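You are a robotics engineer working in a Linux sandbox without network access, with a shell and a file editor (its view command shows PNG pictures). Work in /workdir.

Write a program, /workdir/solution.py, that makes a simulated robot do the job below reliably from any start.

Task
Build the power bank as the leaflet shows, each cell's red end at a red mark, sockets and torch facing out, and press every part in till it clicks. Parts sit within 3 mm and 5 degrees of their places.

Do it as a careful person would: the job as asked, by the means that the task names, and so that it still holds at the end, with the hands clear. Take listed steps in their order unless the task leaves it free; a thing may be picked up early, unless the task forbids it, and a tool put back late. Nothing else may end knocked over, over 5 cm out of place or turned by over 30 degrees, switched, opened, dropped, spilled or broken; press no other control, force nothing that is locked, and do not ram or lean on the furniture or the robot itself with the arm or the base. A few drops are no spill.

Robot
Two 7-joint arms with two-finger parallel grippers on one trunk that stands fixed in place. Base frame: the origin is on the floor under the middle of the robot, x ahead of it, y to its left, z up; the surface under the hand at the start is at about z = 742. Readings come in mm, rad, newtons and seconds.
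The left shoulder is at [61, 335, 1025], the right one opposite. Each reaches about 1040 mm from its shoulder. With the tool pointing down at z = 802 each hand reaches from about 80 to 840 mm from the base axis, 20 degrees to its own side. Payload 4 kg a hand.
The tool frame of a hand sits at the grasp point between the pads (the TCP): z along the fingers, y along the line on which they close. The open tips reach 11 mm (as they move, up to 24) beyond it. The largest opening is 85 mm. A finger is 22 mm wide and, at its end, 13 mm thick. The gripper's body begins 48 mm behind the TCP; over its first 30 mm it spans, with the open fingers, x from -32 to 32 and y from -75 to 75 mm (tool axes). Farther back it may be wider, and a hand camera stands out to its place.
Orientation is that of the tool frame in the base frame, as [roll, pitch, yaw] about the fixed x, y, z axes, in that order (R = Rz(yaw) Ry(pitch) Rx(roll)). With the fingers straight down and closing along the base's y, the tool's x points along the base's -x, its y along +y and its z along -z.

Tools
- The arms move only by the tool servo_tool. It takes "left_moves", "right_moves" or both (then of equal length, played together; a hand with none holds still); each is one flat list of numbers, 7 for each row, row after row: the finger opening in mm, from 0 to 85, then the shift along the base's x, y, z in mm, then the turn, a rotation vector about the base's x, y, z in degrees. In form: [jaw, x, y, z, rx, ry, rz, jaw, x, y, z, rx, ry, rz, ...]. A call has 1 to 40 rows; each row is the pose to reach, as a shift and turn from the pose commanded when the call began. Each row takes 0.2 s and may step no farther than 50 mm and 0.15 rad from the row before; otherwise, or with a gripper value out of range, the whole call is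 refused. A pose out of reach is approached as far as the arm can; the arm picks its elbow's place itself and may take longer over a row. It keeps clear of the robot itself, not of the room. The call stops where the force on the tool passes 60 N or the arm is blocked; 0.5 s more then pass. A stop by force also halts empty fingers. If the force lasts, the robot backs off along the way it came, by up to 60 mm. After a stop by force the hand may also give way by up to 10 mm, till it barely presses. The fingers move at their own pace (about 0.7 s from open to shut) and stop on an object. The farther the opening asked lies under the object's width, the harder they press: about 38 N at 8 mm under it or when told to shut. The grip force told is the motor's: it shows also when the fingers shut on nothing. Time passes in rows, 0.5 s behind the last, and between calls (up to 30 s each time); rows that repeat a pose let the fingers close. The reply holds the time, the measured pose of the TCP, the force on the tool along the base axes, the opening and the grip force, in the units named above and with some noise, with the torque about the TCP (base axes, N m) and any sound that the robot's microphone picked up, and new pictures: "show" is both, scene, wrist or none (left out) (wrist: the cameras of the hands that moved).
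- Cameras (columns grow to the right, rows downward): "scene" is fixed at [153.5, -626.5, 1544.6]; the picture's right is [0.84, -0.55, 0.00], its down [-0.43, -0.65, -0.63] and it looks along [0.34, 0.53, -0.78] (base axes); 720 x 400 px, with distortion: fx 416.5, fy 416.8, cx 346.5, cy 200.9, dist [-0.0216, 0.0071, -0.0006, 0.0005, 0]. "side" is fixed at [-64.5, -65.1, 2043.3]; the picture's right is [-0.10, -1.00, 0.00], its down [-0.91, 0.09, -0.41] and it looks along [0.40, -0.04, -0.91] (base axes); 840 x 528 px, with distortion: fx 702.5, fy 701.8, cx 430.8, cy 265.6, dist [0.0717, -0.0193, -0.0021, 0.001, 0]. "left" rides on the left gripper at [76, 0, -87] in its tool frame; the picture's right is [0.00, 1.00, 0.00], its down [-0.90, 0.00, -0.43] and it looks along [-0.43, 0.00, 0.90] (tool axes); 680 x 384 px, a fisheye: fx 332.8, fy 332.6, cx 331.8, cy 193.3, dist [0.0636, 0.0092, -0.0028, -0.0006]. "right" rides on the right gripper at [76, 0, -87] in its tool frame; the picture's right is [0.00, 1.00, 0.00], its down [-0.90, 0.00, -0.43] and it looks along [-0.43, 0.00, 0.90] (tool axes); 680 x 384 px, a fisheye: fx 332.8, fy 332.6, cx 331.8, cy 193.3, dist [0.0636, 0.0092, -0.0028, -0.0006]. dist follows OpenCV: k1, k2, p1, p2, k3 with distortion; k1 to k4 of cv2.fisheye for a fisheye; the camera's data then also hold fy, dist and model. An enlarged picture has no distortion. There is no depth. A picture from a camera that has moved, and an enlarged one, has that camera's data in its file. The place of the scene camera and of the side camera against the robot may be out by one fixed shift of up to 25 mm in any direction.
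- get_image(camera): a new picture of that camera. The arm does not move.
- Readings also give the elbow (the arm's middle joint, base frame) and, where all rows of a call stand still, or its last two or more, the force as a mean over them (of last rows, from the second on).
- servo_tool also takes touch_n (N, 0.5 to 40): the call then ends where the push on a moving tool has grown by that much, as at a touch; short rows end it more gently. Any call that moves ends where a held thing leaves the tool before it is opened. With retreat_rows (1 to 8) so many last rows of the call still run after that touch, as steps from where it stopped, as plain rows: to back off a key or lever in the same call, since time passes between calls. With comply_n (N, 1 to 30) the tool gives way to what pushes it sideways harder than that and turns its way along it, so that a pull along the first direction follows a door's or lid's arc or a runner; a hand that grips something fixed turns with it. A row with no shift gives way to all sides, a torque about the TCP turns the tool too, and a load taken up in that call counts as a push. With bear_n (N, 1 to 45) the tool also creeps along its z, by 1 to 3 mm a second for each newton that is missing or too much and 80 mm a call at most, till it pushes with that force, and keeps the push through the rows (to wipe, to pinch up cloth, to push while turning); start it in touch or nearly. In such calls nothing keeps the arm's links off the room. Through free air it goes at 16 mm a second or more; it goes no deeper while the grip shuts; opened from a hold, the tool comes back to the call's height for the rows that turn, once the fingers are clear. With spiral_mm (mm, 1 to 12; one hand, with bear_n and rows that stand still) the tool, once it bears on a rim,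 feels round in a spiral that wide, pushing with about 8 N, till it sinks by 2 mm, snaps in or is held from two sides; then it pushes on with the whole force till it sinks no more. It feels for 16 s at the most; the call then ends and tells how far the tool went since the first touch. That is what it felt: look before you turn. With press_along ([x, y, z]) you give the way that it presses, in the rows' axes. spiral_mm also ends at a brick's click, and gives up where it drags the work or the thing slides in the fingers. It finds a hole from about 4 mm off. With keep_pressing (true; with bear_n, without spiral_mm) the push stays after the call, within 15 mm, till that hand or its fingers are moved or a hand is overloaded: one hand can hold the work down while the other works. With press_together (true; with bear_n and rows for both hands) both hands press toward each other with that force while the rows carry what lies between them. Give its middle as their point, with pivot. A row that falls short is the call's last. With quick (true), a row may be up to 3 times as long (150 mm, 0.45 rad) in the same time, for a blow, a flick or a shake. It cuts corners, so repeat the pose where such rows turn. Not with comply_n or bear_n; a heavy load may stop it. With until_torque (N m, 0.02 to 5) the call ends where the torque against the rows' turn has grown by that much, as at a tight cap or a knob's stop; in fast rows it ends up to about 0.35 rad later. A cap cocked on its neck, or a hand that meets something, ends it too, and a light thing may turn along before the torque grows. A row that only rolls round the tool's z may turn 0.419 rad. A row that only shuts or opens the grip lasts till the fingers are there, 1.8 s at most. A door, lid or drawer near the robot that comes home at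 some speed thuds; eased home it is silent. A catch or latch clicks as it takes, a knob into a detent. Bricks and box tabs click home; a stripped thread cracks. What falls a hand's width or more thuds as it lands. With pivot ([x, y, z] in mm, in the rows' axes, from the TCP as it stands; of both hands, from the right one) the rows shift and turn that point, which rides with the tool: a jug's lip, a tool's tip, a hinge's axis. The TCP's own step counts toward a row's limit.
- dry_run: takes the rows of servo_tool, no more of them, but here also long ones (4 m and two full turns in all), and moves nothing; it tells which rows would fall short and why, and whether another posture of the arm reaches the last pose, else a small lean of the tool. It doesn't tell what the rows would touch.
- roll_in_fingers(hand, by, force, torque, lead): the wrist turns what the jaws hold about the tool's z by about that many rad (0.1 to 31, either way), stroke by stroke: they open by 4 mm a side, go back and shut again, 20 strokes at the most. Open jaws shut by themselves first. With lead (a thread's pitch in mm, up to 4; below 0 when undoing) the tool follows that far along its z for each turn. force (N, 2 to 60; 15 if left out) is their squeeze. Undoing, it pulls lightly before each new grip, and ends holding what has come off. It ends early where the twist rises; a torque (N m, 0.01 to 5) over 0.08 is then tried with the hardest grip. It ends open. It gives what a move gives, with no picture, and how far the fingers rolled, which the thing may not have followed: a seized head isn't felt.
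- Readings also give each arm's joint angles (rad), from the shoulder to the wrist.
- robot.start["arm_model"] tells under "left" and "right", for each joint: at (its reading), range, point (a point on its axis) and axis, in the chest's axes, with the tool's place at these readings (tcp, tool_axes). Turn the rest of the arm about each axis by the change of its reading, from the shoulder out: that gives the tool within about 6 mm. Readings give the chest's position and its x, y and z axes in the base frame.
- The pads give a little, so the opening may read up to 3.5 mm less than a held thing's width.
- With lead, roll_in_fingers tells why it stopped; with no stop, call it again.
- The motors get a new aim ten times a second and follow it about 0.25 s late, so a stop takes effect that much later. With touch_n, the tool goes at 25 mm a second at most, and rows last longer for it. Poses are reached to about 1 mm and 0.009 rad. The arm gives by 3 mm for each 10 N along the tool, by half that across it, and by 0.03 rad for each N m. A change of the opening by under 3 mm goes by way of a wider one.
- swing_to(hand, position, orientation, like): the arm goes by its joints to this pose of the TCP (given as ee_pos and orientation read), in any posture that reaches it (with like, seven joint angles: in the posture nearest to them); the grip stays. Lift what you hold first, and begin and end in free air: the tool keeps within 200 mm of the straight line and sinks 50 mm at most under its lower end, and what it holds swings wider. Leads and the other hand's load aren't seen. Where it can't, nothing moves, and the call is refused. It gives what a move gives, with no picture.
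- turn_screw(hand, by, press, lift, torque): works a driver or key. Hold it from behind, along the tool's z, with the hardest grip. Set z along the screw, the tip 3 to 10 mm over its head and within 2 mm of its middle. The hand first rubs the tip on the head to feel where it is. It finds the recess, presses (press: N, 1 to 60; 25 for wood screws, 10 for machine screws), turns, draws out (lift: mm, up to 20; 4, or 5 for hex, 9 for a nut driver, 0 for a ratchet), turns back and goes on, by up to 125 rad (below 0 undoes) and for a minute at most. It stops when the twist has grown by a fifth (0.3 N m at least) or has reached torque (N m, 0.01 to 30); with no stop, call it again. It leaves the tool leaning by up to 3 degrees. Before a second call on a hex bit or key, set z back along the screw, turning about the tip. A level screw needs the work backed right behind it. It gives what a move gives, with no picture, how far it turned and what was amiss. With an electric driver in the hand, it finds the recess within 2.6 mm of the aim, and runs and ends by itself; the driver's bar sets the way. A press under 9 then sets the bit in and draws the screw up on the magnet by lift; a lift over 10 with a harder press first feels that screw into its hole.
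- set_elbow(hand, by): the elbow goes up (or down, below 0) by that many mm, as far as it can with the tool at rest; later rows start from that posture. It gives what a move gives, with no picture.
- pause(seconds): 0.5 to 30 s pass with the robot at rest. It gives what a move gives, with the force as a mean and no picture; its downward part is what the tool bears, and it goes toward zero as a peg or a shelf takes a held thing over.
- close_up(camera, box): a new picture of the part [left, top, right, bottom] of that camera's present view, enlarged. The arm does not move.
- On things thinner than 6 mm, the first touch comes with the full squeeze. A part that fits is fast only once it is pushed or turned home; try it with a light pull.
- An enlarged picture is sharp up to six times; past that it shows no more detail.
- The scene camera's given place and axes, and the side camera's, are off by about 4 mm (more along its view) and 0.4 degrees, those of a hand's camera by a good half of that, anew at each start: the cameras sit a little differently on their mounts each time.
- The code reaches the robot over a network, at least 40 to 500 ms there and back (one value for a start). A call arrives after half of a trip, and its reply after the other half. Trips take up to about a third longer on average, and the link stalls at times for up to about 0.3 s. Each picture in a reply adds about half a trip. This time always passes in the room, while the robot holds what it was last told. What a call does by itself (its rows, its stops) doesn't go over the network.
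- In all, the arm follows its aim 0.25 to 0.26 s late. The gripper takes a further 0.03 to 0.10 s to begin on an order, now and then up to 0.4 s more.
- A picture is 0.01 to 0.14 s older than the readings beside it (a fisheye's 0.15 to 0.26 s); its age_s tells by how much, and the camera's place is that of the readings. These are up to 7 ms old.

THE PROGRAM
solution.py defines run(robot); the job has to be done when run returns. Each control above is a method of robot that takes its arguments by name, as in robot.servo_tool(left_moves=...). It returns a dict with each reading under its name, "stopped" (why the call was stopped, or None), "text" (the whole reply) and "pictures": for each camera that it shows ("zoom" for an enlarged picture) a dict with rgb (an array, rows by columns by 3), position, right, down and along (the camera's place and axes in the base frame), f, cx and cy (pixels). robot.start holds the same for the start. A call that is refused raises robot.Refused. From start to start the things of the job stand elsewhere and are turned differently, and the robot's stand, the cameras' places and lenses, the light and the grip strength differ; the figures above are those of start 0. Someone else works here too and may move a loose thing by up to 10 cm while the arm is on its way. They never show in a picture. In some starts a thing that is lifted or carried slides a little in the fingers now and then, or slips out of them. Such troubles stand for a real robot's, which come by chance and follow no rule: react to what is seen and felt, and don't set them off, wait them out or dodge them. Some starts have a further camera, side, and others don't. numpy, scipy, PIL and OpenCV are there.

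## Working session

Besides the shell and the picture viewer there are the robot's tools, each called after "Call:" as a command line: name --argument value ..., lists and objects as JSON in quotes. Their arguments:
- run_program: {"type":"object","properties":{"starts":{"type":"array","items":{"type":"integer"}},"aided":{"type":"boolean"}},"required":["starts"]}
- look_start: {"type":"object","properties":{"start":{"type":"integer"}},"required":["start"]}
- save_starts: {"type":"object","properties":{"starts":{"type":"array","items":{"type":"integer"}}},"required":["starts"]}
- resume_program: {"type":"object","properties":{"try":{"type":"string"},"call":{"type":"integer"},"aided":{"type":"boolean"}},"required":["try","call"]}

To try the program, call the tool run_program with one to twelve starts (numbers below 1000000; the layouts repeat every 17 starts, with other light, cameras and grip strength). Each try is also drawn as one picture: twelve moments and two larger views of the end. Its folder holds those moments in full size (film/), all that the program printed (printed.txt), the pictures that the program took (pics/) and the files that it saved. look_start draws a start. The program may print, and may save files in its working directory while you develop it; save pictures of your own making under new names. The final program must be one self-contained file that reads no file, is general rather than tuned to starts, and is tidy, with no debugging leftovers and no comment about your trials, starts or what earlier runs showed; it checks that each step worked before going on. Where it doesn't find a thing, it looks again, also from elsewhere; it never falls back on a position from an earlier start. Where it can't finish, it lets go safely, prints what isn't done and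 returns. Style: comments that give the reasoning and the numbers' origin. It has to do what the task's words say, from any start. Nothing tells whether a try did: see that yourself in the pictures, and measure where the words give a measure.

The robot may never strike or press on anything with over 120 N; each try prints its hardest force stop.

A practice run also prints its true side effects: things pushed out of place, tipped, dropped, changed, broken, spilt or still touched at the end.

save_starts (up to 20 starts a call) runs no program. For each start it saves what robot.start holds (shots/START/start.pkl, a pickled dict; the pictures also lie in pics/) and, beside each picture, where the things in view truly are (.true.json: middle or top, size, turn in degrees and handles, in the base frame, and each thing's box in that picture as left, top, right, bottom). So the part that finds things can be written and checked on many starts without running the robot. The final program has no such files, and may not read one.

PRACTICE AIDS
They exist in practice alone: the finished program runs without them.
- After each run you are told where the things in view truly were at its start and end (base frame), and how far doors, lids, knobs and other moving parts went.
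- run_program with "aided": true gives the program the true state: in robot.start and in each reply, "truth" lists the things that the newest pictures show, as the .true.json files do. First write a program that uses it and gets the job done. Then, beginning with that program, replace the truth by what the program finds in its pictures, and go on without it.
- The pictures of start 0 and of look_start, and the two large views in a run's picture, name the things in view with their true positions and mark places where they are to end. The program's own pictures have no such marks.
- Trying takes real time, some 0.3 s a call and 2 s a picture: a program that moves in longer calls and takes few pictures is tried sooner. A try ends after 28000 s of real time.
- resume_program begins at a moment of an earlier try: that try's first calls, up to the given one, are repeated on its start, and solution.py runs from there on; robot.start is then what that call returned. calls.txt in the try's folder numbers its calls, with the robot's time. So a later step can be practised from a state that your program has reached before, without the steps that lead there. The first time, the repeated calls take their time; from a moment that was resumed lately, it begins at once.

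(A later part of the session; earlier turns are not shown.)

Call:
run_program --starts '[260,261]'

```text
start 260: the program ran to its end; ended at 1928 s after 1018 calls; force stops 0; side effects: none; picture: runs/034_start260/film.png
truly, at the start (base frame, mm): blue bottom shell middle [282.0, -20.0, 751.0], turned -99.0 degrees; green cell middle [255.0, 251.0, 756.0], turned 153.0 degrees; green cell middle [308.0, 363.0, 749.0], turned -10.0 degrees; green cell middle [358.0, 311.0, 755.0], turned -85.0 degrees; green cell middle [302.0, 409.0, 749.0], turned -145.0 degrees; grey cell deck middle [425.0, -62.0, 756.0], turned 84.0 degrees; green cell middle [280.0, 170.0, 755.0], turned -90.0 degrees; green cell middle [330.0, 170.0, 755.0], turned -90.0 degrees; green cell middle [380.0, 170.0, 755.0], turned -90.0 degrees; green cell middle [530.0, 98.0, 751.0], turned 178.0 degrees; white board deck middle [524.0, -10.0, 751.0], turned -98.0 degrees; green charger board middle [276.0, -187.0, 747.0], turned 15.0 degrees; black socket block middle [494.0, -391.0, 745.0], turned 52.0 degrees; yellow torch middle [412.0, -163.0, 748.0], turned -88.0 degrees; charge display middle [358.0, -334.0, 747.0], turned -20.0 degrees; blue top shell middle [484.0, -294.0, 752.0], turned -33.0 degrees
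truly, at the end (base frame, mm): blue bottom shell middle [369.0, 75.0, 751.0], turned 1.0 degrees; green cell middle [404.0, 87.0, 776.0], turned 1.0 degrees; green cell middle [404.0, 87.0, 754.0], turned 1.0 degrees; green cell middle [404.0, 65.0, 754.0], turned 1.0 degrees; green cell middle [333.0, 63.0, 776.0], turned 2.0 degrees; grey cell deck middle [369.0, 75.0, 768.0], turned 1.0 degrees; green cell middle [333.0, 85.0, 754.0], turned 1.0 degrees; green cell middle [333.0, 63.0, 754.0], turned 1.0 degrees; green cell middle [333.0, 85.0, 776.0], turned 2.0 degrees; green cell middle [404.0, 65.0, 776.0], turned 2.0 degrees; white board deck middle [369.0, 75.0, 786.0], turned 1.0 degrees; green charger board middle [369.0, 75.0, 794.0], turned 1.0 degrees; black socket block middle [310.0, 74.0, 794.0], turned 0.0 degrees; yellow torch middle [429.0, 77.0, 795.0], turned 1.0 degrees; charge display middle [387.0, 76.0, 799.0], turned 2.0 degrees; blue top shell middle [369.0, 75.0, 799.0], turned 1.0 degrees
(shuffled)
The power bank is built.

start 261: the program ran to its end; ended at 1979 s after 1061 calls; force stops 0; side effects: none; picture: runs/034_start261/film.png
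truly, at the start (base frame, mm): blue bottom shell middle [298.0, 46.0, 751.0], turned -95.0 degrees; green cell middle [324.0, 475.0, 749.0], turned -66.0 degrees; green cell middle [380.0, 392.0, 755.0], turned 90.0 degrees; green cell middle [436.0, 402.0, 755.0], turned 70.0 degrees; green cell middle [599.0, 399.0, 751.0], turned -142.0 degrees; grey cell deck middle [468.0, 128.0, 756.0], turned -80.0 degrees; green cell middle [282.0, 281.0, 753.0], turned -157.0 degrees; green cell middle [380.0, 270.0, 755.0], turned -90.0 degrees; green cell middle [432.0, 288.0, 757.0], turned 119.0 degrees; green cell middle [480.0, 270.0, 755.0], turned 90.0 degrees; white board deck middle [571.0, 194.0, 751.0], turned -96.0 degrees; green charger board middle [381.0, 156.0, 747.0], turned -102.0 degrees; black socket block middle [511.0, -50.0, 747.0], turned 13.0 degrees; yellow torch middle [384.0, 1.0, 748.0], turned -103.0 degrees; charge display middle [355.0, -76.0, 747.0], turned -166.0 degrees; blue top shell middle [431.0, -188.0, 752.0], turned 121.0 degrees
truly, at the end (base frame, mm): blue bottom shell middle [530.0, -125.0, 751.0], turned 142.0 degrees; green cell middle [495.0, -112.0, 754.0], turned 143.0 degrees; green cell middle [551.0, -156.0, 754.0], turned 143.0 degrees; green cell middle [509.0, -95.0, 754.0], turned 142.0 degrees; grey cell deck middle [530.0, -125.0, 768.0], turned 142.0 degrees; green cell middle [509.0, -95.0, 776.0], turned 141.0 degrees; green cell middle [565.0, -139.0, 754.0], turned 142.0 degrees; green cell middle [565.0, -139.0, 776.0], turned 142.0 degrees; green cell middle [551.0, -156.0, 776.0], turned 143.0 degrees; white board deck middle [530.0, -125.0, 786.0], turned 142.0 degrees; green charger board middle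 [530.0, -125.0, 794.0], turned 142.0 degrees; black socket block middle [576.0, -162.0, 794.0], turned 142.0 degrees; yellow torch middle [483.0, -88.0, 795.0], turned 142.0 degrees; charge display middle [516.0, -114.0, 799.0], turned 142.0 degrees; blue top shell middle [530.0, -125.0, 799.0], turned 142.0 degrees; orange button middle [554.0, -144.0, 809.0], turned -85.0 degrees
(shuffled)
Again, as the cell is not where it was
The power bank is built.
```

```bash
cd /workdir; ls; cat dev/build.sh; wc -l src/* solution.py; ls runs | tail -20
```

```text
__pycache__
dev
pics
runs
shots
solution.py
src
start0
tmp
#!/bin/sh
cd /workdir; if [ "$1" = final ]; then cat src/*.py > solution.py; else cat src/*.py dev/hooks.py $1 > solution.py; fi; python3 -m py_compile solution.py && wc -l solution.py
    79 src/10_geo.py
   161 src/20_shapes.py
   221 src/30_picture.py
    85 src/40_search.py
   252 src/50_arm.py
   304 src/60_table.py
    76 src/70_grasps.py
   496 src/80_job.py
  1795 solution.py
  3469 total
032_start242
032_start243
032_start244
032_start245
032_start246
032_start247
033_start248
033_start249
033_start250
033_start251
033_start252
033_start253
033_start254
033_start255
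033_start256
033_start257
033_start258
033_start259
034_start260
034_start261
```

```bash
cd /workdir; cat src/10_geo.py src/20_shapes.py
```

```text
"""Builds the power bank in the order of its leaflet.

Each part is known by a small model of coloured boxes and cylinders. The hand
cameras find these models on the table and then measure them by their edges,
to a few tenths of a millimetre. One arm works at a time: it grips a part,
measures it in the fingers beside the power bank, sets it on its seat and
presses it in. The microphone keeps count of the clicks. Whatever goes wrong
raises Trouble, and the step is begun anew from a fresh look.
"""
import collections
import functools
import itertools

import cv2
import numpy as np
from scipy.spatial.transform import Rotation

# ---------------------------------------------------------------- poses
# Poses are 4 x 4 matrices; lengths are in mm and angles in degrees.


def pose(shift=(0, 0, 0), turn=(0, 0, 0)):
    """A shift with a turn that is given as a rotation vector."""
    T = np.eye(4)
    T[:3, :3] = Rotation.from_rotvec(np.array(turn, float), degrees=True).as_matrix()
    T[:3, 3] = shift
    return T


def flat(x, y, z, yaw=0):
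    return pose((x, y, z), (0, 0, yaw))


def turned(centre, turn):
    """A turn about a point."""
    return pose(centre, turn) @ pose(np.negative(centre))


def raised(T, height):
    return pose((0, 0, height)) @ T


def apply(T, points):
    return np.asarray(points, float) @ T[:3, :3].T + T[:3, 3]


def turn_of(T):
    return Rotation.from_matrix(T[:3, :3]).as_rotvec(degrees=True)


def yaw_of(T):
    return np.degrees(np.arctan2(T[1, 0], T[0, 0]))


def tilt_of(T):
    return np.degrees(np.arccos(min(T[2, 2], 1)))


def wrap(angle):
    return (angle + 180) % 360 - 180


def unit(v):
    return v / (np.linalg.norm(v, axis=-1, keepdims=True) + 1e-12)


def cheapest(options):
    """Of (cost, option) pairs, the option that costs least."""
    return min(options, key=lambda pair: pair[0])[1]


def best(results):
    """Of (pose, match) pairs, the one that matches best."""
    return max(results, key=lambda pair: pair[1])


inverse = np.linalg.inv
norm = np.linalg.norm
DOWN = pose(turn=(0, 180, 0))  # the tool with its fingers straight down


# ---------------------------------------------------------------- shapes
# A shape is a list of solids. Its frame has the origin in the middle of its
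# underside and x toward the torch end of the finished power bank. The sizes
# were measured on close-ups of the parts.


def box(colour, x, y, z, rod=None):
    """One solid; a lone number n means -n..n. With rod = 0 or 2, it is the
    cylinder along that axis which fills the box."""
    low, high = np.array([(-v, v) if np.isscalar(v) else v for v in (x, y, z)], float).T
    return [(colour, low, high, rod)]


def decal(colour, x, y, z, layer=1):
    """A print on a level face; a higher layer lies on a lower one."""
    return box(colour, x, y, (z, z + 0.02 * layer))


def mirrored(solids, axis):
    flip = np.where(np.arange(3) == axis, -1, 1)
    return solids + [(c, np.minimum(lo * flip, hi * flip), np.maximum(lo * flip, hi * flip), rod)
                     for c, lo, hi, rod in solids]


MARKS = -12.6, 58.5  # x of the red marks in a cell tray


def cell_tray(colour, floor):
    """Four bays, each with a white cross on a red mark at its +x end."""
    half = box(colour, 74, (22, 25.5), (0, floor + 9.7))
    for x in MARKS:
        half += decal('mark', (x - 9.1, x + 9.1), (3, 19.2), floor)
        half += decal('white', (x - 4.5, x + 4.6), (9.7, 12.5), floor, 2)
        half += decal('white', (x - 1.3, x + 1.45), (6.15, 16.05), floor, 2)
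        half += decal('any', (x - 51.5, x - 42), (9.5, 12.5), floor)
    walls = (box(colour, (70.5, 74), 25.5, (0, floor + 9.5))
             + box(colour, (68, 70.6), 22, (floor, floor + 15))
             + box('any', (67.4, 68), 17, (floor + 2, floor + 13.5)))
    return (box(colour, 74, 25.5, (0, floor)) + mirrored(half, 1) + mirrored(walls, 0)
            + box(colour, 2.2, 21, (floor, floor + 15)) + box('any', 2.7, 17, (floor + 2, floor + 13.5))
            + box(colour, 68, 1.3, (floor, floor + 5)))


SHAPES = {
    'bottom shell': cell_tray('blue', 2),
    'grey deck': cell_tray('grey', 12),
    'cell': (box('green', (-31.8, 20.45), 9.15, (0, 18.3), rod=0)
             + box('red', (20.45, 31.8), 9.15, (0, 18.3), rod=0)
             + box('none', (-31.85, -31.8), 6.9, (2.25, 16.05), rod=0)),  # a cap that mirrors the room
    'white deck': (box('white', 73.5, 25.4, (0, 14))
                   + decal('green', 36.7, 16.8, 14)
                   + decal('dark', (-23.5, -8), 7.8, 14, 2) + decal('dark', (5.9, 29.6), 6.8, 14, 2)
                   + decal('dark', (-67.1, -50.3), 14.3, 14) + decal('yellow', (52.2, 67.1), 11.3, 14)
                   + mirrored(mirrored(box('white', (64, 71), (19.5, 22.8), (14, 18)), 0), 1)),
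    'board': (box('green', 38, 18, (0, 1.9))
              + box('dark', (-23.8, -8.2), 7.7, (1.9, 11)) + box('dark', (6.1, 29.9), 6.9, (1.9, 5))
              + box('dark', (-35.2, -29.1), (4, 13.1), (1.9, 2.8))
              + box('dark', (-35.2, -28.1), (-12, -4.9), (1.9, 2.8))),
    'socket block': (box('black', 8.9, 14.9, (0, 11))
                     + mirrored(decal('metal', (-8.9, 1.1), (1, 13.8), 11), 1)
                     + box('any', (-9.1, -8.9), 14, (1.5, 10.9))),
    'torch': (box('yellow', 7.95, 11.9, (0, 12)) + decal('plain', (5.1, 7.2), 11.1, 12)
              + box('any', (7.95, 8.8), 10.5, (1, 11))),
    'display': (box('metal', 15.9, 10.4, (0, 10)) + decal('dark', 15, (-5.6, 9.5), 10)
                + decal('cyan', 15, (-9.5, -5.6), 10) + decal('any', 9.3, (-4.4, 8.2), 10, 2)),
    'top shell': (mirrored(box('blue', 73.9, (23, 25.5), (0, 16)) + box('blue', 73.9, (11.5, 25.5), (14, 16)), 1)
                  + box('blue', (-73.9, 1), 25.5, (14, 16)) + box('blue', (35, 73.9), 25.5, (14, 16))
                  + box('metal', (-33.2, -26.8), 3.2, (16, 20), rod=2)),
    'button': box('orange', 7.25, 7.25, (0, 8), rod=2),
}


def bounds(solids):
    return np.min([s[1] for s in solids], 0), np.max([s[2] for s in solids], 0)


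def corners(solids):
    return np.array(list(itertools.product(*zip(*bounds(solids)))))


def cast(bodies, eye, points):
    """Follows the rays from the eye through the points. A body is (solids,
    pose). Gives how far each ray gets and the colour that it meets."""
    rays = unit(points - eye)
    depth = np.full(len(rays), np.inf)
    colours = np.full(len(rays), 'none', dtype='U8')
    for solids, T in bodies:
        start, way = apply(inverse(T), eye), rays @ T[:3, :3] + 1e-9
        for colour, low, high, rod in solids:
            a, b = (low - start) / way, (high - start) / way
            near, far = np.minimum(a, b).max(1), np.maximum(a, b).min(1)
            if rod is not None:
                across = [i for i in range(3) if i != rod]
                o, d = (start - (low + high) / 2)[across], way[:, across]
                dd, od = (d * d).sum(1), d @ o
                gap = od ** 2 - dd * (o @ o - (high[1] - low[1]) ** 2 / 4)
                root = np.sqrt(np.maximum(gap, 0))
                near = np.maximum(near, (-od - root) / dd)
                far = np.where(gap > 0, np.minimum(far, (-od + root) / dd), -1)
            hit = (near <= far) & (near > 0) & (near < depth)
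            depth[hit], colours[hit] = near[hit], colour
    return depth, colours


def outline(solids, eye, pitch):
    """Points on every edge and silhouette line of the solids, seen from the
    eye (in their own frame), with the direction of the line at each."""
    points, ways = [], []

    def line(a, b):
        count = int(norm(b - a) / pitch + 0.5)
        t = (np.arange(count)[:, None] + 0.5) / max(count, 1)
        points.append(a + (b - a) * t)
        ways.append(np.tile(unit(b - a), (count, 1)))

    for _, low, high, rod in solids:
        if rod is None:
            ends = np.array(list(itertools.product(*zip(low, high))))
            for i, bit in itertools.product(range(8), (1, 2, 4)):
                if not i & bit and (i & 1 or high[2] - low[2] > 0.1):  # a decal has one outline
                    line(ends[i], ends[i | bit])
            continue
        middle, radius, axis = (low + high) / 2, (high[1] - low[1]) / 2, np.eye(3)[rod]
        half = axis * (high - low) / 2
        to_eye = (eye - middle) * (1 - axis)
        u, v = unit(to_eye), np.cross(axis, unit(to_eye))
        t = np.arange(0, 2 * np.pi, pitch / radius)[:, None]
        graze = np.arccos(min(radius / norm(to_eye), 1))
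        for side in (-1, 1):
            points.append(middle + side * half + radius * (u * np.cos(t) + v * np.sin(t)))
            ways.append(v * np.cos(t) - u * np.sin(t))
            rim = middle + radius * (u * np.cos(graze) + side * v * np.sin(graze))
            line(rim - half, rim + half)
    return np.vstack(points), np.vstack(ways)


def top_view(solids, pitch, rim=0):
    """A grid of points on a shape as seen from above, and their colours."""
    low, high = bounds(solids)
    x, y = np.meshgrid(*(np.arange(low[i] - rim + 0.1, high[i] + rim, pitch) for i in (0, 1)))
    far = 1e5
    depth, colours = cast([(solids, np.eye(4))], np.array([0, 0, far]), np.c_[x.flat, y.flat, np.zeros(x.size)])
    z = np.where(np.isfinite(depth), far - depth, high[2] / 2)
    return np.dstack([x, y, z.reshape(x.shape)]), colours.reshape(x.shape)


def fingertip(opening):
    """How far the tips reach beyond the TCP; measured by touching the table."""
    return np.interp(opening, (18, 30, 40, 51, 65, 75, 85), (24.1, 23.7, 22.4, 20.8, 17.6, 14.6, 10.9))


def gripper(opening):
    """Pads, finger links and body in the tool frame, a little oversize."""
    y, z = opening / 2, fingertip(opening)
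    return mirrored(box('hand', 11.5, (y, y + 8), (z - 38, z))
                    + box('hand', 14.5, (y + 1, y + 19), (z - 45, z - 14))
                    + box('hand', 20, (y, y + 27), (-60, z - 34))
                    + box('hand', 20, (0.6 * y, y + 38), (-70, -38))
                    + box('hand', 24, (0, 45), (-150, -52)), 1)
```

```bash
cd /workdir; cat src/30_picture.py src/40_search.py
```

```text
# ---------------------------------------------------------------- pictures
# Typical colours, under an exposure that gives the mat its listed colour. The
# later tones of a colour are those of side faces, which mirror the red mat.
PALETTE = {'mat': [(172, 76, 56)],
           'red': [(205, 55, 50), (205, 35, 25)],
           'orange': [(236, 113, 47), (255, 155, 68), (135, 52, 18)],
           'yellow': [(225, 180, 25), (165, 112, 25)],
           'green': [(80, 144, 88), (40, 110, 60)],
           'blue': [(56, 76, 132), (44, 31, 45)],
           'cyan': [(72, 162, 205)],
           'plain': [(120, 120, 118), (62, 44, 38)]}


def tint(rgb):
    """Two numbers for hue and saturation that do not depend on brightness."""
    r, g, b = np.moveaxis(np.asarray(rgb, np.float32), -1, 0)
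    return np.stack([r - g, g - b], -1) / (r + g + b + 20)[..., None]


class Picture:
    """A picture with its camera's place and the bodies that may hide things in it."""

    def __init__(self, data, place, hidden_by, gain):
        self.data, self.place, self.hidden_by = data, place, hidden_by
        self.rgb = cv2.GaussianBlur(data['rgb'].astype(np.float32), (0, 0), 0.8)
        some = self.rgb[::4, ::4]
        mat = some[norm(tint(some) - tint(PALETTE['mat'][0]), axis=-1) < 0.08]
        self.gain = sum(PALETTE['mat'][0]) / np.median(mat.sum(1)) if len(mat) > 1000 else gain

    def maps(self):
        """A 0..1 map for each colour."""
        tints = tint(self.rgb)
        maps = {name: sum((1 + ((tints - tint(tone)) ** 2).sum(-1) / 0.06 ** 2) ** -4 for tone in tones)
                for name, tones in PALETTE.items()}
        total = sum(maps.values()) + 1e-12
        maps = {name: near / total for name, near in maps.items()}
        # Colourless surfaces differ by brightness alone. Shadows blur the
        # limits, so the ranges overlap.
        level, plain = self.rgb.mean(-1) * float(self.gain) + 1, maps['plain']
        above = {limit: 1 / (1 + (limit / level) ** 8) for limit in (35, 80, 115, 125, 165)}
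        return dict(maps, white=plain * above[115], metal=plain * above[80], black=plain * (1 - above[80]),
                    dark=plain * (1 - above[125]), grey=plain * above[35] * (1 - above[165]),
                    mark=maps['red'] + maps['mat'], none=0.4 * maps['mat'])

    @property
    def eye(self):
        return self.place[:3, 3]

    def project(self, points):
        x, y, z = np.moveaxis(apply(inverse(self.place), points), -1, 0)
        d = self.data
        if d.get('model') == 'fisheye':
            off = np.hypot(x, y) + 1e-9
            angle = np.arctan2(off, z)
            scale = angle * np.polyval([*d['dist'][::-1], 1], angle ** 2) / off
        else:
            scale = 1 / np.maximum(z, 1e-6)
        return np.stack([d['cx'] + d['f'] * x * scale, d['cy'] + d.get('fy', d['f']) * y * scale], -1)

    def clear(self):
        """A map that is 0 where the hand or its load hides the view."""
        mask = np.ones(self.rgb.shape[:2], np.float32)
        steps = np.array(list(itertools.product((0, 0.5, 1), repeat=3)))
        for solids, T in self.hidden_by:
            for _, low, high, _ in solids:
                points = apply(T, low + steps * (high - low))
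                ahead = apply(inverse(self.place), points)[:, 2] > 10
                if ahead.sum() > 2:
                    hull = cv2.convexHull(np.clip(self.project(points[ahead]), -1e4, 1e4).astype(np.int32))
                    cv2.fillConvexPoly(mask, hull, 0)
        return mask

    def inside(self, pixels):
        return ((pixels > 1) & (pixels < np.array(self.rgb.shape[1::-1]) - 2)).all(-1)

    def read(self, layer, pixels):
        """Values of a colour map, or of an image, at a 2-D array of pixels."""
        image = self.maps[layer] if isinstance(layer, str) else layer
        return cv2.remap(image, pixels.astype(np.float32), None, cv2.INTER_LINEAR,
                         borderMode=cv2.BORDER_REPLICATE)

    def scene(self, solids, T, around):
        return [(solids, T), *around, *(body for body in self.hidden_by if body[0] is not solids)]

    def unhidden(self, scene, points):
        free = cast(scene, self.eye, points)[0] > norm(points - self.eye, axis=1) - 0.1
        return free & self.inside(self.project(points))

    def shows(self, solids, T, around=()):
        """Whether most of a shape at that pose would be in view."""
        points, colours = top_view(solids, 4)
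        points = apply(T, points[colours != 'none'])
        return self.unhidden([*self.hidden_by, *around], points).mean() > 0.7

    def likeness(self, solids, T, around=()):
        """0..1: how well the colours on top of a shape agree with the picture.
        Small patches count nearly as much as large ones: they tell the ends apart."""
        points, colours = top_view(solids, 1.5 if bounds(solids)[1][0] > 40 else 0.5)
        shares, weights = [0.03], [1e-6]
        for colour in set(colours.flat) - {'none', 'any'}:
            patch = points[cv2.erode((colours == colour).astype(np.uint8), np.ones((3, 3)), borderValue=0) > 0]
            some = apply(T, np.random.default_rng(0).permutation(patch)[:80])
            some = some[self.unhidden(self.scene(solids, T, around), some)]
            if len(some) >= 10:
                shares.append(0.03 + 0.97 * self.read(str(colour), self.project(some)[None]).mean())
                weights.append(len(patch) ** 0.25)
        return float(np.exp(np.average(np.log(shares), weights=weights)))

    def agreement(self, bodies, points):
        """0..1: how well the bodies explain the colours that are seen toward the points."""
        colours, pixels = cast(bodies, self.eye, points)[1], self.project(points)
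        return sum(self.read(str(colour), pixels[None, colours == colour]).sum()
                   for colour in set(colours) - {'any'}) / len(points)

    def visible(self, solids, T, around=()):
        """Points on those colour edges of a shape that this camera can see,
        the direction across each edge and the colours on its two sides."""
        points, ways = outline(solids, apply(inverse(T), self.eye), 2.5 if bounds(solids)[1][0] > 40 else 1.2)
        points = apply(T, points)
        across = unit(np.cross(ways @ T[:3, :3].T, points - self.eye))
        scene = self.scene(solids, T, around)
        keep = self.unhidden(scene, points)
        points, across = points[keep], across[keep]
        before, left, right, after = (cast(scene, self.eye, points + s * across)[1]
                                      for s in (-0.4, -0.03, 0.03, 0.4))
        keep = (before != after) & (before == left) & (after == right)
        keep &= ~np.isin(before, ('hand', 'any')) & ~np.isin(after, ('hand', 'any'))
        return points[keep], across[keep], before[keep], after[keep]

    def edges(self, solids, T, reach, around=()):
        """Looks for a shape's colour edges up to reach mm from where they
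        should be. Gives the edge points, the direction across each edge, how
        far that way the picture has it, and how clear it is (0: not found)."""
        points, across, before, after = self.visible(solids, T, around)
        if not len(points):
            return points, across, np.zeros(0), np.zeros(0)

        # The colour maps tell which step along the profile is the edge ...
        step = max(0.8 * np.median(norm(points - self.eye, axis=1)) / self.data['f'], 0.15)
        window, count = max(int(0.7 / step), 2), int(reach / step) + 1
        offsets = np.arange(-count - window - 2, count + window + 3) * step
        pixels = self.project(points[:, None] + offsets[:, None] * across[:, None])
        mid = np.arange(window + 2, len(offsets) - window - 2)

        def both_sides(profile):
            return (sum(profile[:, mid + way * k] for k in range(1, window + 1)) / window for way in (-1, 1))

        jump, own = np.zeros((2, len(points), len(mid)))
        for colour in set(before) | set(after):
            behind, ahead = both_sides(self.read(str(colour), pixels))
            jump += ((after == colour).astype(float) - (before == colour))[:, None] * (ahead - behind)
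            if colour != 'none':
                own += (before == colour)[:, None] * behind + (after == colour)[:, None] * ahead
        # The background may have the part's own colour; then any contrast counts, though less.
        rgb = self.read(self.rgb, pixels)
        behind, ahead = both_sides(rgb)
        contrast = np.minimum(norm(ahead - behind, axis=-1) / (norm(ahead + behind, axis=-1) + 40) / 0.12, 1)
        outer = ((before == 'none') | (after == 'none'))[:, None]
        jump = np.where(outer, np.maximum(jump / 1.1, 0.5 * own * contrast), jump / 1.5)
        peak = np.argmax(jump * (1 - 0.3 * (offsets[mid] / reach) ** 2), 1)
        rows = np.arange(len(points))
        clear = np.clip((jump[rows, peak] - 0.25) / 0.35, 0, 1) * self.inside(pixels).all(1)

        # ... and the picture's own gradient where exactly it lies.
        near = mid[peak][:, None] + np.arange(-window - 1, window + 2)
        colours = rgb[rows[:, None], near]
        change = unit(colours[:, -2] - colours[:, 1])
        slope = np.maximum(((colours[:, 2:] - colours[:, :-2]) * change[:, None]).sum(-1), 0) ** 3 + 1e-9
        found = (slope * offsets[near[:, 1:-1]]).sum(1) / slope.sum(1)
        return points, across, found, clear


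def lever(points, across, T):
    """How far each edge moves for 1 mm and 1 degree along and about T's axes."""
    R = T[:3, :3]
    return np.hstack([across @ R, np.radians(np.cross(points - T[:3, 3], across) @ R)])


def solve(levers, found, clear, off_prior, spread, reach):
    """The step that best explains the edges and stays near the prior. Stray
    edges lose weight; a true one is trusted to about half a millimetre, as
    neighbours share their errors."""
    step = np.zeros(levers.shape[1])
    for width in np.geomspace(reach, max(reach / 6, 0.2), 8):
        weight = clear / (1 + ((found - levers @ step) / width) ** 2) ** 2 / 0.5 ** 2
        normal = levers.T @ (levers * weight[:, None]) + np.diag(1 / spread ** 2)
        step = np.linalg.solve(normal, levers.T @ (weight * found) - off_prior / spread ** 2)
    return step


def fit_edges(solids, guess, pictures, spread, reaches=(7, 4, 2, 1.2), around=()):
    """Moves a shape till its edges match the pictures. spread: how far it may
    be from the guess along and about its own axes; around: bodies that may
    hide it. Gives its pose and how well the edges match, 0..1."""
    T, spread = guess, np.array(spread, float)
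    for reach in reaches:
        seen = [picture.edges(solids, T, reach, around) for picture in pictures]
        points, across, found, clear = map(np.concatenate, zip(*seen))
        if len(points) < 12:
            return T, 0.0
        levers, off = lever(points, across, T), inverse(guess) @ T
        step = solve(levers, found, clear, np.r_[off[:3, 3], turn_of(off)], spread, reach)
        T = T @ pose(step[:3], step[3:])
    # Long edges would still match after a shift along them, so those that fix
    # the one and the other level direction count equally.
    good = (clear > 0.3) & (abs(found - levers @ step) < 0.6)
    weights = levers[:, np.argsort(abs(T[2, :3]))[:2]] ** 2
    return T, float(np.sqrt(np.prod(good @ weights / (weights.sum(0) + 1e-9))))


def fit(solids, guess, pictures, spread, reaches=(7, 4, 2, 1.2), around=()):
    """The same, with a match in which the colours count too."""
    T, match = fit_edges(solids, guess, pictures, spread, reaches, around)
    return T, match * pictures[0].likeness(solids, T, around)


NEAR = 5, 2.5, 1.2  # the reaches for a guess that is good already


# ---------------------------------------------------------------- search
GRID = 2.0  # mm; about two pixels of a hand camera at survey height


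def template(solids):
    """(colour, weight, sample points) for each colour that a shape shows from
    above, and points just outside each of its four sides."""
    high = bounds(solids)[1]
    pitch = 1 if high[0] > 30 else 0.5
    points, colours = top_view(solids, pitch, rim=8)
    groups = []
    for colour in np.unique(colours):
        inward = pitch * cv2.distanceTransform((colours == colour).astype(np.uint8), cv2.DIST_L2, 3)
        chosen = points[(inward > 2.5) & (inward < 6.5) if colour == 'none' else inward > 1.4]
        chosen = np.random.default_rng(0).permutation(chosen)
        if colour == 'none':
            sides = [chosen[sign * chosen[:, i] > high[i]][:24] for i in (0, 1) for sign in (-1, 1)]
        elif colour != 'any' and len(chosen) * pitch ** 2 > 30:  # smaller patches blur away
            groups.append((str(colour), len(chosen) ** 0.5, chosen[:60]))
    # The main colour comes first: the largest one that the bare table does not share.
    groups.sort(key=lambda group: (group[0] in ('white', 'metal'), -group[1]))
    total = sum(weight for _, weight, _ in groups)
    return [(colour, weight / total, points) for colour, weight, points in groups], sides


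def seen_from_above(picture, colour, x, y, z):
    """A colour map laid on a level grid, and where on it the view is free."""
    pixels = picture.project(np.dstack([x, y, np.full_like(x, z)]))
    shown = picture.read(picture.clear, pixels) * picture.inside(pixels)
    return picture.read(colour, pixels) * shown, shown


def candidates(solids, picture, level, area, least=0.5):
    """Where in the area (x0, y0, x1, y1) the picture looks like that shape
    lying on a surface at that level. Gives (score 0..1, pose), the best first."""
    groups, sides = template(solids)
    size, height = bounds(solids)[1][:2], bounds(solids)[1][2]
    rim = int((norm(size) + 12) / GRID)
    x, y = np.meshgrid(*(np.arange(area[i] - rim * GRID, area[i + 2] + rim * GRID, GRID) for i in (0, 1)))
    layers = []
    for colour, _, points in groups:
        layer, shown = seen_from_above(picture, colour, x, y, level + points[:, 2].mean())
        layers.append(layer + 0.2 * (1 - shown))

    # Seen at a slant, a shape ends at its foot on the near side and at its top on the far one.
    beyond = np.minimum(*(seen_from_above(picture, groups[0][0], x, y, level + z)[0] for z in (0, height)))

    # Whatever its turn, a shape needs its colours within its reach: a cheap first sieve.
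    keep = np.zeros(x.shape, bool)
    keep[rim:-rim, rim:-rim] = True
    for (_, _, points), layer in zip(groups[:2], layers):
        span = 2 * int(np.percentile(norm(points[:, :2], axis=1), 25) / GRID) + 1
        keep &= cv2.dilate(cv2.blur(layer, (2, 2)), np.ones((span, span))) > 0.3
    spots = np.flatnonzero(keep)

    def mean(layer, points, yaw):
        steps = np.rint(apply(flat(0, 0, 0, yaw), points)[:, :2] / GRID).astype(int)
        return layer.ravel()[spots[:, None] + steps @ (1, x.shape[1])].mean(1)

    scores, yaws = np.zeros((2, len(spots)))
    for yaw in range(0, 360, 4 if size[0] > 50 else 10):
        # A part ends where its shape does: its main colour goes on at no side.
        score = 1 - 0.6 * np.max([mean(beyond, side, yaw) for side in sides], 0)
        for (_, weight, points), layer in zip(groups, layers):
            score *= (0.02 + mean(layer, points, yaw)) ** weight
        yaws[score > scores] = yaw
        scores = np.maximum(scores, score)

    found, places = [], np.c_[x.ravel()[spots], y.ravel()[spots], 0 * scores]
    while len(found) < 12 and scores.max(initial=0) > least:
        i = scores.argmax()
        found.append((float(scores[i]), flat(*places[i, :2], level, yaws[i])))
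        scores[(abs(apply(inverse(found[-1][1]), places)[:, :2]) < 3 * least * size).all(1)] = 0
    return found


def lookalikes(solids, T):
    """A candidate pose and those that a rough view takes for it: turned end for end about
    its middle, about a cell tray's inner marks, about a cell's green part (with the red
    end of the next cell) or about the socket block's black bar (with the table for metal)."""
    others = {'mark': MARKS[0], 'red': -5.7, 'black': 5}
    pivots = sorted({0} | {others.get(solid[0], 0) for solid in solids})
    return [T] + [T @ turned((x, 0, 0), (0, 0, 180)) for x in pivots]
```

```bash
cd /workdir; cat src/50_arm.py src/70_grasps.py
```

```text
# ---------------------------------------------------------------- arms
UPPER_ARM, FOREARM, HAND = 421, 314, 310  # link lengths, as in robot.start['arm_model']
PARKING = {'left': 360, 'right': -450}  # y; a wall stands left of the table


class Trouble(Exception):
    """A step went wrong; it is taken up again from a fresh look."""


class Failure(Exception):
    """The job cannot be finished."""


def backed(T, distance):
    """The tool pose drawn back along the fingers."""
    return T @ pose((0, 0, -distance))


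class Arm:
    """One arm with its gripper and its hand camera."""

    def __init__(self, robot, side):
        self.robot, self.side, self.reply = robot, side, robot.start
        self.sign = 1 if side == 'right' else -1
        self.shoulder = np.add(robot.start['arm_model'][side]['point'][1], robot.start['chest position'])
        self.aim = self.tool  # the commanded pose, from which rows count
        self.jaw, self.width = 85, 0  # the opening asked for; that of the load
        self.load = None  # what the fingers hold: (kind, its pose in the tool frame)
        self.snaps = self.pops = 0  # how often a part was heard to click in, and to spring out
        self.lens, self.gain = robot.start['pictures'][side], 1.0
        axes = Rotation.from_matrix(np.transpose([self.lens[key] for key in ('right', 'down', 'along')]))
        self.stated = inverse(self.tool) @ pose(self.lens['position'], axes.as_rotvec(degrees=True))
        self.mount = self.stated  # the camera's pose in the tool frame

    def read(self, name):
        return np.array(self.reply[f'{self.side}_{name}'])

    @property
    def tool(self):
        return pose(self.read('ee_pos'), Rotation.from_euler('xyz', self.read('orientation')).as_rotvec(degrees=True))

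    @property
    def joints(self):
        return np.degrees(self.read('joint angles'))

    def turn_to(self, T):
        """The angle between the commanded pose and that one."""
        return norm(turn_of(T @ inverse(self.aim)))

    def call(self, control, **arguments):
        try:
            self.reply = getattr(self.robot, control)(**arguments)
        except self.robot.Refused as refusal:
            raise Trouble(f'{control} was refused: {refusal}') from refusal
        heard = str(self.reply.get('heard'))
        self.snaps += heard.count('snap')
        self.pops += heard.count('pop')

    # The wrist's roll counts from the line from shoulder to wrist. Its joint
    # is in the middle at 180 degrees and ends near 5 and 355.

    def wrist(self, T):
        return apply(T, (0, 0, -HAND)) - self.shoulder

    def bearing(self, T):
        return np.degrees(np.arctan2(*self.wrist(T)[1::-1]))

    def unfold(self, T):
        """A tool pose as x, y, z, lean about x and y, and roll."""
        axis = np.cross((0, 0, -1), T[:3, 2])
        lean = unit(axis) * np.degrees(np.arcsin(norm(axis)))
        return np.r_[T[:3, 3], lean[:2], (yaw_of(pose(turn=-lean) @ T @ DOWN) - self.bearing(T)) % 360]

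    def fold(self, numbers):
        T = pose(numbers[:3], (*numbers[3:5], 0)) @ DOWN
        return T @ pose(turn=(0, 0, -self.bearing(T) - numbers[5]))

    def cramped(self, T):
        """By about how many mm the wrist is too near the shoulder: the elbow's
        range ends at 243 mm, and an upright upper arm is a singular posture."""
        wrist = self.wrist(T)
        span = norm(wrist)
        opposite = np.clip((UPPER_ARM ** 2 + span ** 2 - FOREARM ** 2) / (2 * UPPER_ARM * span), -1, 1)
        slope = np.degrees(np.arcsin(wrist[2] / span) + np.arccos(opposite))
        return max(0, 256 - span, 4 * (slope - 80))

    def strain(self, T):
        """0 for a pose that the arm takes with ease; it grows toward the limits."""
        stretched = max(0, norm(self.wrist(T)) - (UPPER_ARM + FOREARM - 20))
        rolled = max(0, abs(self.unfold(T)[5] - 180) - 145)
        other = PARKING['left' if self.side == 'right' else 'right']
        across = max(0, self.sign * (T[1, 3] - other) + 190)
        return self.cramped(T) + stretched + rolled ** 2 / 40 + across

    def plumb(self, T):
        """The pose with its fingers straight down."""
        return self.fold(self.unfold(T) * (1, 1, 1, 0, 0, 1))

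    def eased(self, T, centre):
        """The pose leaned about a point, just enough for the wrist to be comfortable."""
        outward = np.cross((0, 0, 1), unit(self.wrist(T) * (1, 1, 0)))
        poses = [turned(centre, outward * lean) @ T for lean in range(-18, 19, 3)]
        return min(poses, key=lambda P: self.strain(P) + 0.1 * norm(turn_of(P @ inverse(T))))

    def play(self, poses, **options):
        """Runs through the poses, one to a row. False if the robot stopped on the way."""
        for first in range(0, len(poses), 40):
            chunk = poses[first:first + 40]
            rows = [[self.jaw, *(T - self.aim)[:3, 3], *turn_of(T @ inverse(self.aim))] for T in chunk]
            self.call('servo_tool', **{f'{self.side}_moves': np.ravel(rows).tolist()}, **options)
            self.aim = self.tool if self.reply['stopped'] else chunk[-1]
            if self.load and (self.read('opening') < self.width - 4 or 'left the tool' in str(self.reply['stopped'])):
                self.load = None
                raise Trouble('the part slipped out of the fingers')
            if self.reply['stopped']:
                return False
        return True

    def go(self, *goals, intrusion=lambda T: 0, too_low=lambda T: 0):
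        """Moves through free air from goal to goal and comes to rest. Between them it
        gives way to its own shoulder, to what stands at the back and to what is below."""
        here = self.unfold(self.aim)
        joint = self.sign * self.joints[6] + 180
        here[5] = joint + wrap(here[5] - joint)
        poses = []
        for goal in goals:
            there = self.unfold(goal)
            if abs(wrap(there[5] - here[5])) < 12:  # not a full turn for a small correction
                there[5] = here[5] + wrap(there[5] - here[5])
            allowed = {f: max(0, f(self.fold(here)), f(goal)) for f in (self.cramped, intrusion, too_low)}

            def between(t):
                numbers = here + (there - here) * t
                for f in (intrusion, self.cramped, self.cramped, self.cramped, too_low):
                    T = self.fold(numbers)
                    way = (-1, 0, 0) if f is intrusion else (0, 0, 1) if f is too_low else self.wrist(T) * (1, 1, 0)
                    numbers[:3] += unit(np.array(way)) * max(0, f(T) - allowed[f])
                return self.fold(numbers)

            # The robot allows 50 mm and 8.6 degrees a row. A load goes slowly, so that it
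            # does not fly or roll far if it is lost. The speed swells and fades like a sine.
            pace = 10 if self.load else 40
            shares = np.linspace(0, 1, int(abs(there - here).max() / 3) + 2)
            line = [between(t) for t in shares]
            rows = np.cumsum([0] + [max(norm((b - a)[:3, 3]) / pace, norm(turn_of(b @ inverse(a))) / 7.5)
                                    for a, b in zip(line, line[1:])])
            phases = np.linspace(0, np.pi, int(rows[-1] * np.pi / 2) + 3)[1:-1]
            poses += [between(t) for t in np.interp(rows[-1] * (1 - np.cos(phases)) / 2, rows, shares)] + [goal]
            here = there
        if not self.play(poses + poses[-1:] * 2):
            raise Trouble(f'the {self.side} arm was stopped on its way')
        if norm((self.tool - self.aim)[:3, 3]) > 10 or self.turn_to(self.tool) > 3:
            self.aim = self.tool
            raise Trouble(f'the {self.side} arm did not reach its goal')

    def feel(self, goal, force, pace):
        """Creeps to the goal by pace mm a row. True if the push grew by that force first."""
        shift, turn = (goal - self.aim)[:3, 3], turn_of(goal @ inverse(self.aim))
        count = int(max(norm(shift) / pace, norm(turn))) + 1
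        start = pose(turn=turn_of(self.aim))
        return not self.play([pose(self.aim[:3, 3] + shift * t, turn * t) @ start
                              for t in np.arange(1, count + 1) / count], touch_n=force)

    def settle(self, goal, within):
        """Every move ends about half a millimetre off, each time anew. So the move is
        repeated till the hand happens to be near enough, and the mean miss is made up
        for. The demand eases slowly, so that the last try is not just any one."""
        if self.turn_to(goal) > 3 or norm((goal - self.aim)[:3, 3]) > 10:
            self.go(goal)
        for tries in range(30):
            miss = (self.tool - goal)[:3, 3]
            if norm(miss * (1, 1, 0.5)) < within * (1 + tries / 20):
                return
            self.aim = pose((self.tool - self.aim)[:3, 3] / (tries + 3)) @ self.aim
            self.play([raised(goal, 0.6), goal, goal])

    def grip(self, jaw):
        self.jaw = jaw
        self.play([self.aim] * 2)

    def tidy(self):
        """Brings the elbow back to the top, where the roll has its full range."""
        for _ in range(3):
            sideways = np.cross((0, 0, 1), unit(self.wrist(self.aim) * (1, 1, 0)))
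            if abs((self.read('elbow') - self.shoulder) @ sideways) > 70:
                self.call('set_elbow', hand=self.side, by=100)

    def park(self):
        """Waits high at its own side of the table."""
        goal = flat(460, PARKING[self.side], 980, 90 * self.sign) @ DOWN
        if norm((self.aim - goal)[:3, 3]) > 20:
            self.go(raised(self.aim, max(0, 880 - self.aim[2, 3])), goal)

    def wake(self):
        """Takes the elbow-up posture from which all later moves are planned."""
        if min(self.joints[[1, 5]]) < 0:
            goal = flat(520, -335 * self.sign, 1000, 90 * self.sign) @ DOWN
            like = np.radians([0, 25, 0, 85, 0, 70, -90])
            self.call('swing_to', hand=self.side, position=goal[:3, 3].tolist(), like=like.tolist(),
                      orientation=Rotation.from_matrix(goal[:3, :3]).as_euler('xyz').tolist())
            self.aim = self.tool
        self.park()
        self.tidy()

    def look(self, points=None, margin=8):
        """The whole view, or a close-up of the points with a margin in mm."""
        for _ in range(4):  # the arm creeps on for a moment after a move
            before = self.tool
            self.call('pause', seconds=0.5)
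            if norm(apply(self.tool, (0, 0, 80)) - apply(before, (0, 0, 80))) < 0.2:
                break
        # The tool's reading and the mount give a steadier place than the picture tells.
        place = self.tool @ self.mount
        if points is None:
            data = self.robot.get_image(camera=self.side)['pictures'][self.side]
        else:
            pixels, size = Picture(self.lens, place, [], 1).project(points), np.array(self.lens['rgb'].shape[1::-1])
            low, high = np.clip(pixels.min(0), 0, size), np.clip(pixels.max(0), 0, size)
            half = np.maximum((high - low) / 2 + margin * self.lens['f'] / norm(points.mean(0) - place[:3, 3]), 50)
            box = np.r_[np.maximum((low + high) / 2 - half, 0), np.minimum((low + high) / 2 + half, size)]
            data = self.robot.close_up(camera=self.side, box=box.astype(int).tolist())['pictures']['zoom']
        bodies = [(gripper(self.read('opening')), self.tool)]
        if self.load:
            bodies.append((SHAPES[self.load[0]], self.tool @ self.load[1]))
        picture = Picture(data, place, bodies, self.gain)
        self.gain = picture.gain
        return picture

    def calibrate(self, solids, T, views):
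        """Fits the camera's mount to (tool pose, picture) views of one shape that
        lies level, and gives the shape's pose. The spread holds the mount near the
        stated one, to twice the stated error, and the shape at its felt height."""
        mount = self.mount
        spread = np.array([5, 5, 5, 0.3, 0.3, 0.3, 30, 30, 0.02, 0.05, 0.05, 10])
        for reach in (9, 4, 1.5, 1.2):
            rows = []
            for tool, picture in views:
                picture.place = tool @ mount
                points, across, found, clear = picture.edges(solids, T, reach)
                levers = np.hstack([-lever(points, across, picture.place), lever(points, across, T)])
                rows.append((levers, found, clear))
            off = inverse(self.stated) @ mount
            step = solve(*map(np.concatenate, zip(*rows)), np.r_[off[:3, 3], turn_of(off), np.zeros(6)], spread, reach)
            mount, T = mount @ pose(step[:3], step[3:6]), T @ pose(step[6:9], step[9:])
        tool, picture = views[-1]
        picture.place = tool @ mount
        if fit(solids, T, [picture], spread=[0.01] * 6, reaches=[1.2])[1] < 0.6:
            raise Trouble('the views of the bottom shell disagree')
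        self.mount = mount
        return T


# ---------------------------------------------------------------- handling
# at:     x of the spot where it is gripped and pressed; the board's is its coil.
# half:   half the size of what is gripped, along x and y.
# tips:   how high the fingertips come on its side. They pass a cell's equator
#         and stay above the white deck's 3 mm brackets.
# top:    height of the spot on which shut fingers press it home.
# turn:   0 if the fingers close along the part's y, 90 if along its x.
# forces: tried one after the other till it clicks, in N. They rise slowly for
#         the parts at the ends, where about 11 N lever the decks out again.
Handling = collections.namedtuple('Handling', 'at half tips top turn forces')
HANDLING = {
    'cell': Handling(0, (32.5, 9.15), 5, 18.3, 0, (9, 15, 19, 24)),
    'grey deck': Handling(0, (74, 25.5), 8, 27, 0, (9, 15, 22)),
    'white deck': Handling(0, (73.5, 25.4), 4, 14, 0, (9, 15, 22)),
    'board': Handling(-16, (7.8, 7.8), 3.5, 11, 0, (7, 11, 16)),
    'socket block': Handling(0, (8.9, 14.9), 4.5, 11, 90, (4, 5, 6.5, 9)),
    'torch': Handling(0, (8, 11.9), 4.5, 12, 90, (4, 5, 6.5, 9)),
    'display': Handling(0, (15.9, 10.4), 3, 10, 0, (4, 7, 11)),
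    'top shell': Handling(-10, (74, 25.5), 5, 16, 0, (9, 15, 22)),
    'button': Handling(0, (7.25, 7.25), 2.5, 8, 0, (11, 16, 22)),
}

# How a part is gripped. turn: of the closing line, from the part's y. shift: along
# the pads. gap: to each open finger. lean: about the closing line. roll: about a
# cell's axis. skew: a turn of the open hand, which the part follows as it closes.
# interim: it only gets the part out of a tight spot; it is put down and gripped anew.
Grasp = collections.namedtuple('Grasp', 'effort turn shift gap lean roll skew interim')


@functools.cache
def grasps_of(kind):
    """All ways to grip a part, the plainest first."""
    how, grasps = HANDLING[kind], []
    for turn in range(0, 360, 30 if kind == 'button' else 180 if kind in DECKS else 90):
        length = how.half[1 if turn % 180 else 0]
        shifts = np.linspace(-1, 1, 7 if length > 30 else 5) * min(0.75 * length, 36)
        rolls = (0, -8, 8, -15, 15) if kind == 'cell' and not turn % 180 else (0,)
        skews = (0, -15, 15, -30, 30) if kind in FITTINGS else (0,)
        for shift, gap, lean, roll, skew in itertools.product(
                shifts, (6, 3), (0, -5, 5, -10, 10, -16, 16, -25, 25, -35, 35), rolls, skews):
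            interim = (turn % 180 != how.turn and kind != 'button') or abs(lean) > 16 or abs(shift) > 0.5 * length
            effort = (6 * abs(shift) / length + 0.4 * (6 - gap) + 0.3 * np.hypot(lean, roll)
                      + 0.6 * abs(skew) + 15 * interim)
            grasps.append(Grasp(effort, turn, shift, gap, lean, roll, skew, interim))
    return sorted(grasps)


def width_of(kind, turn):
    """The part's extent along a closing line."""
    across = abs(np.sin(np.radians(turn))), abs(np.cos(np.radians(turn)))
    return 2 * (HANDLING[kind].half[0] if kind == 'button' else np.dot(across, HANDLING[kind].half))


def opening_for(kind, grasp):
    return min(width_of(kind, grasp.turn + grasp.skew) + 2 * grasp.gap, 85)


def holding(kind, grasp):
    """The tool's pose in the part's frame."""
    how = HANDLING[kind]
    tips = how.tips + 9 * abs(np.sin(np.radians(grasp.lean)))  # a leaning pad dips a corner
    hold = flat(how.at, 0, tips, grasp.turn + grasp.skew) @ DOWN @ pose((grasp.shift, 0, 0), (0, grasp.lean, 0))
    return turned((0, 0, how.top / 2), (grasp.roll, 0, 0)) @ backed(hold, fingertip(width_of(kind, grasp.turn)))


def overlap(tool, opening, points):
    """How deep the points reach into the room that the hand needs on its way
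    in, with 2 mm to spare: for pads, three links, body and camera."""
    x, y, z = apply(inverse(tool), points).T
    tip, jaw = fingertip(opening - 8), opening / 2
    return 2 + max(np.minimum(np.minimum(long - abs(x - middle), wide - abs(y)), end - z).max(initial=-2)
                   for middle, long, wide, end in ((0, 11, jaw + 13, tip), (0, 15, jaw + 19, tip - 14),
                                                   (0, 20, jaw + 27, tip - 34), (0, 20, 70, -36),
                                                   (0, 32, 75, -48), (67, 35, 25, -72)))
```

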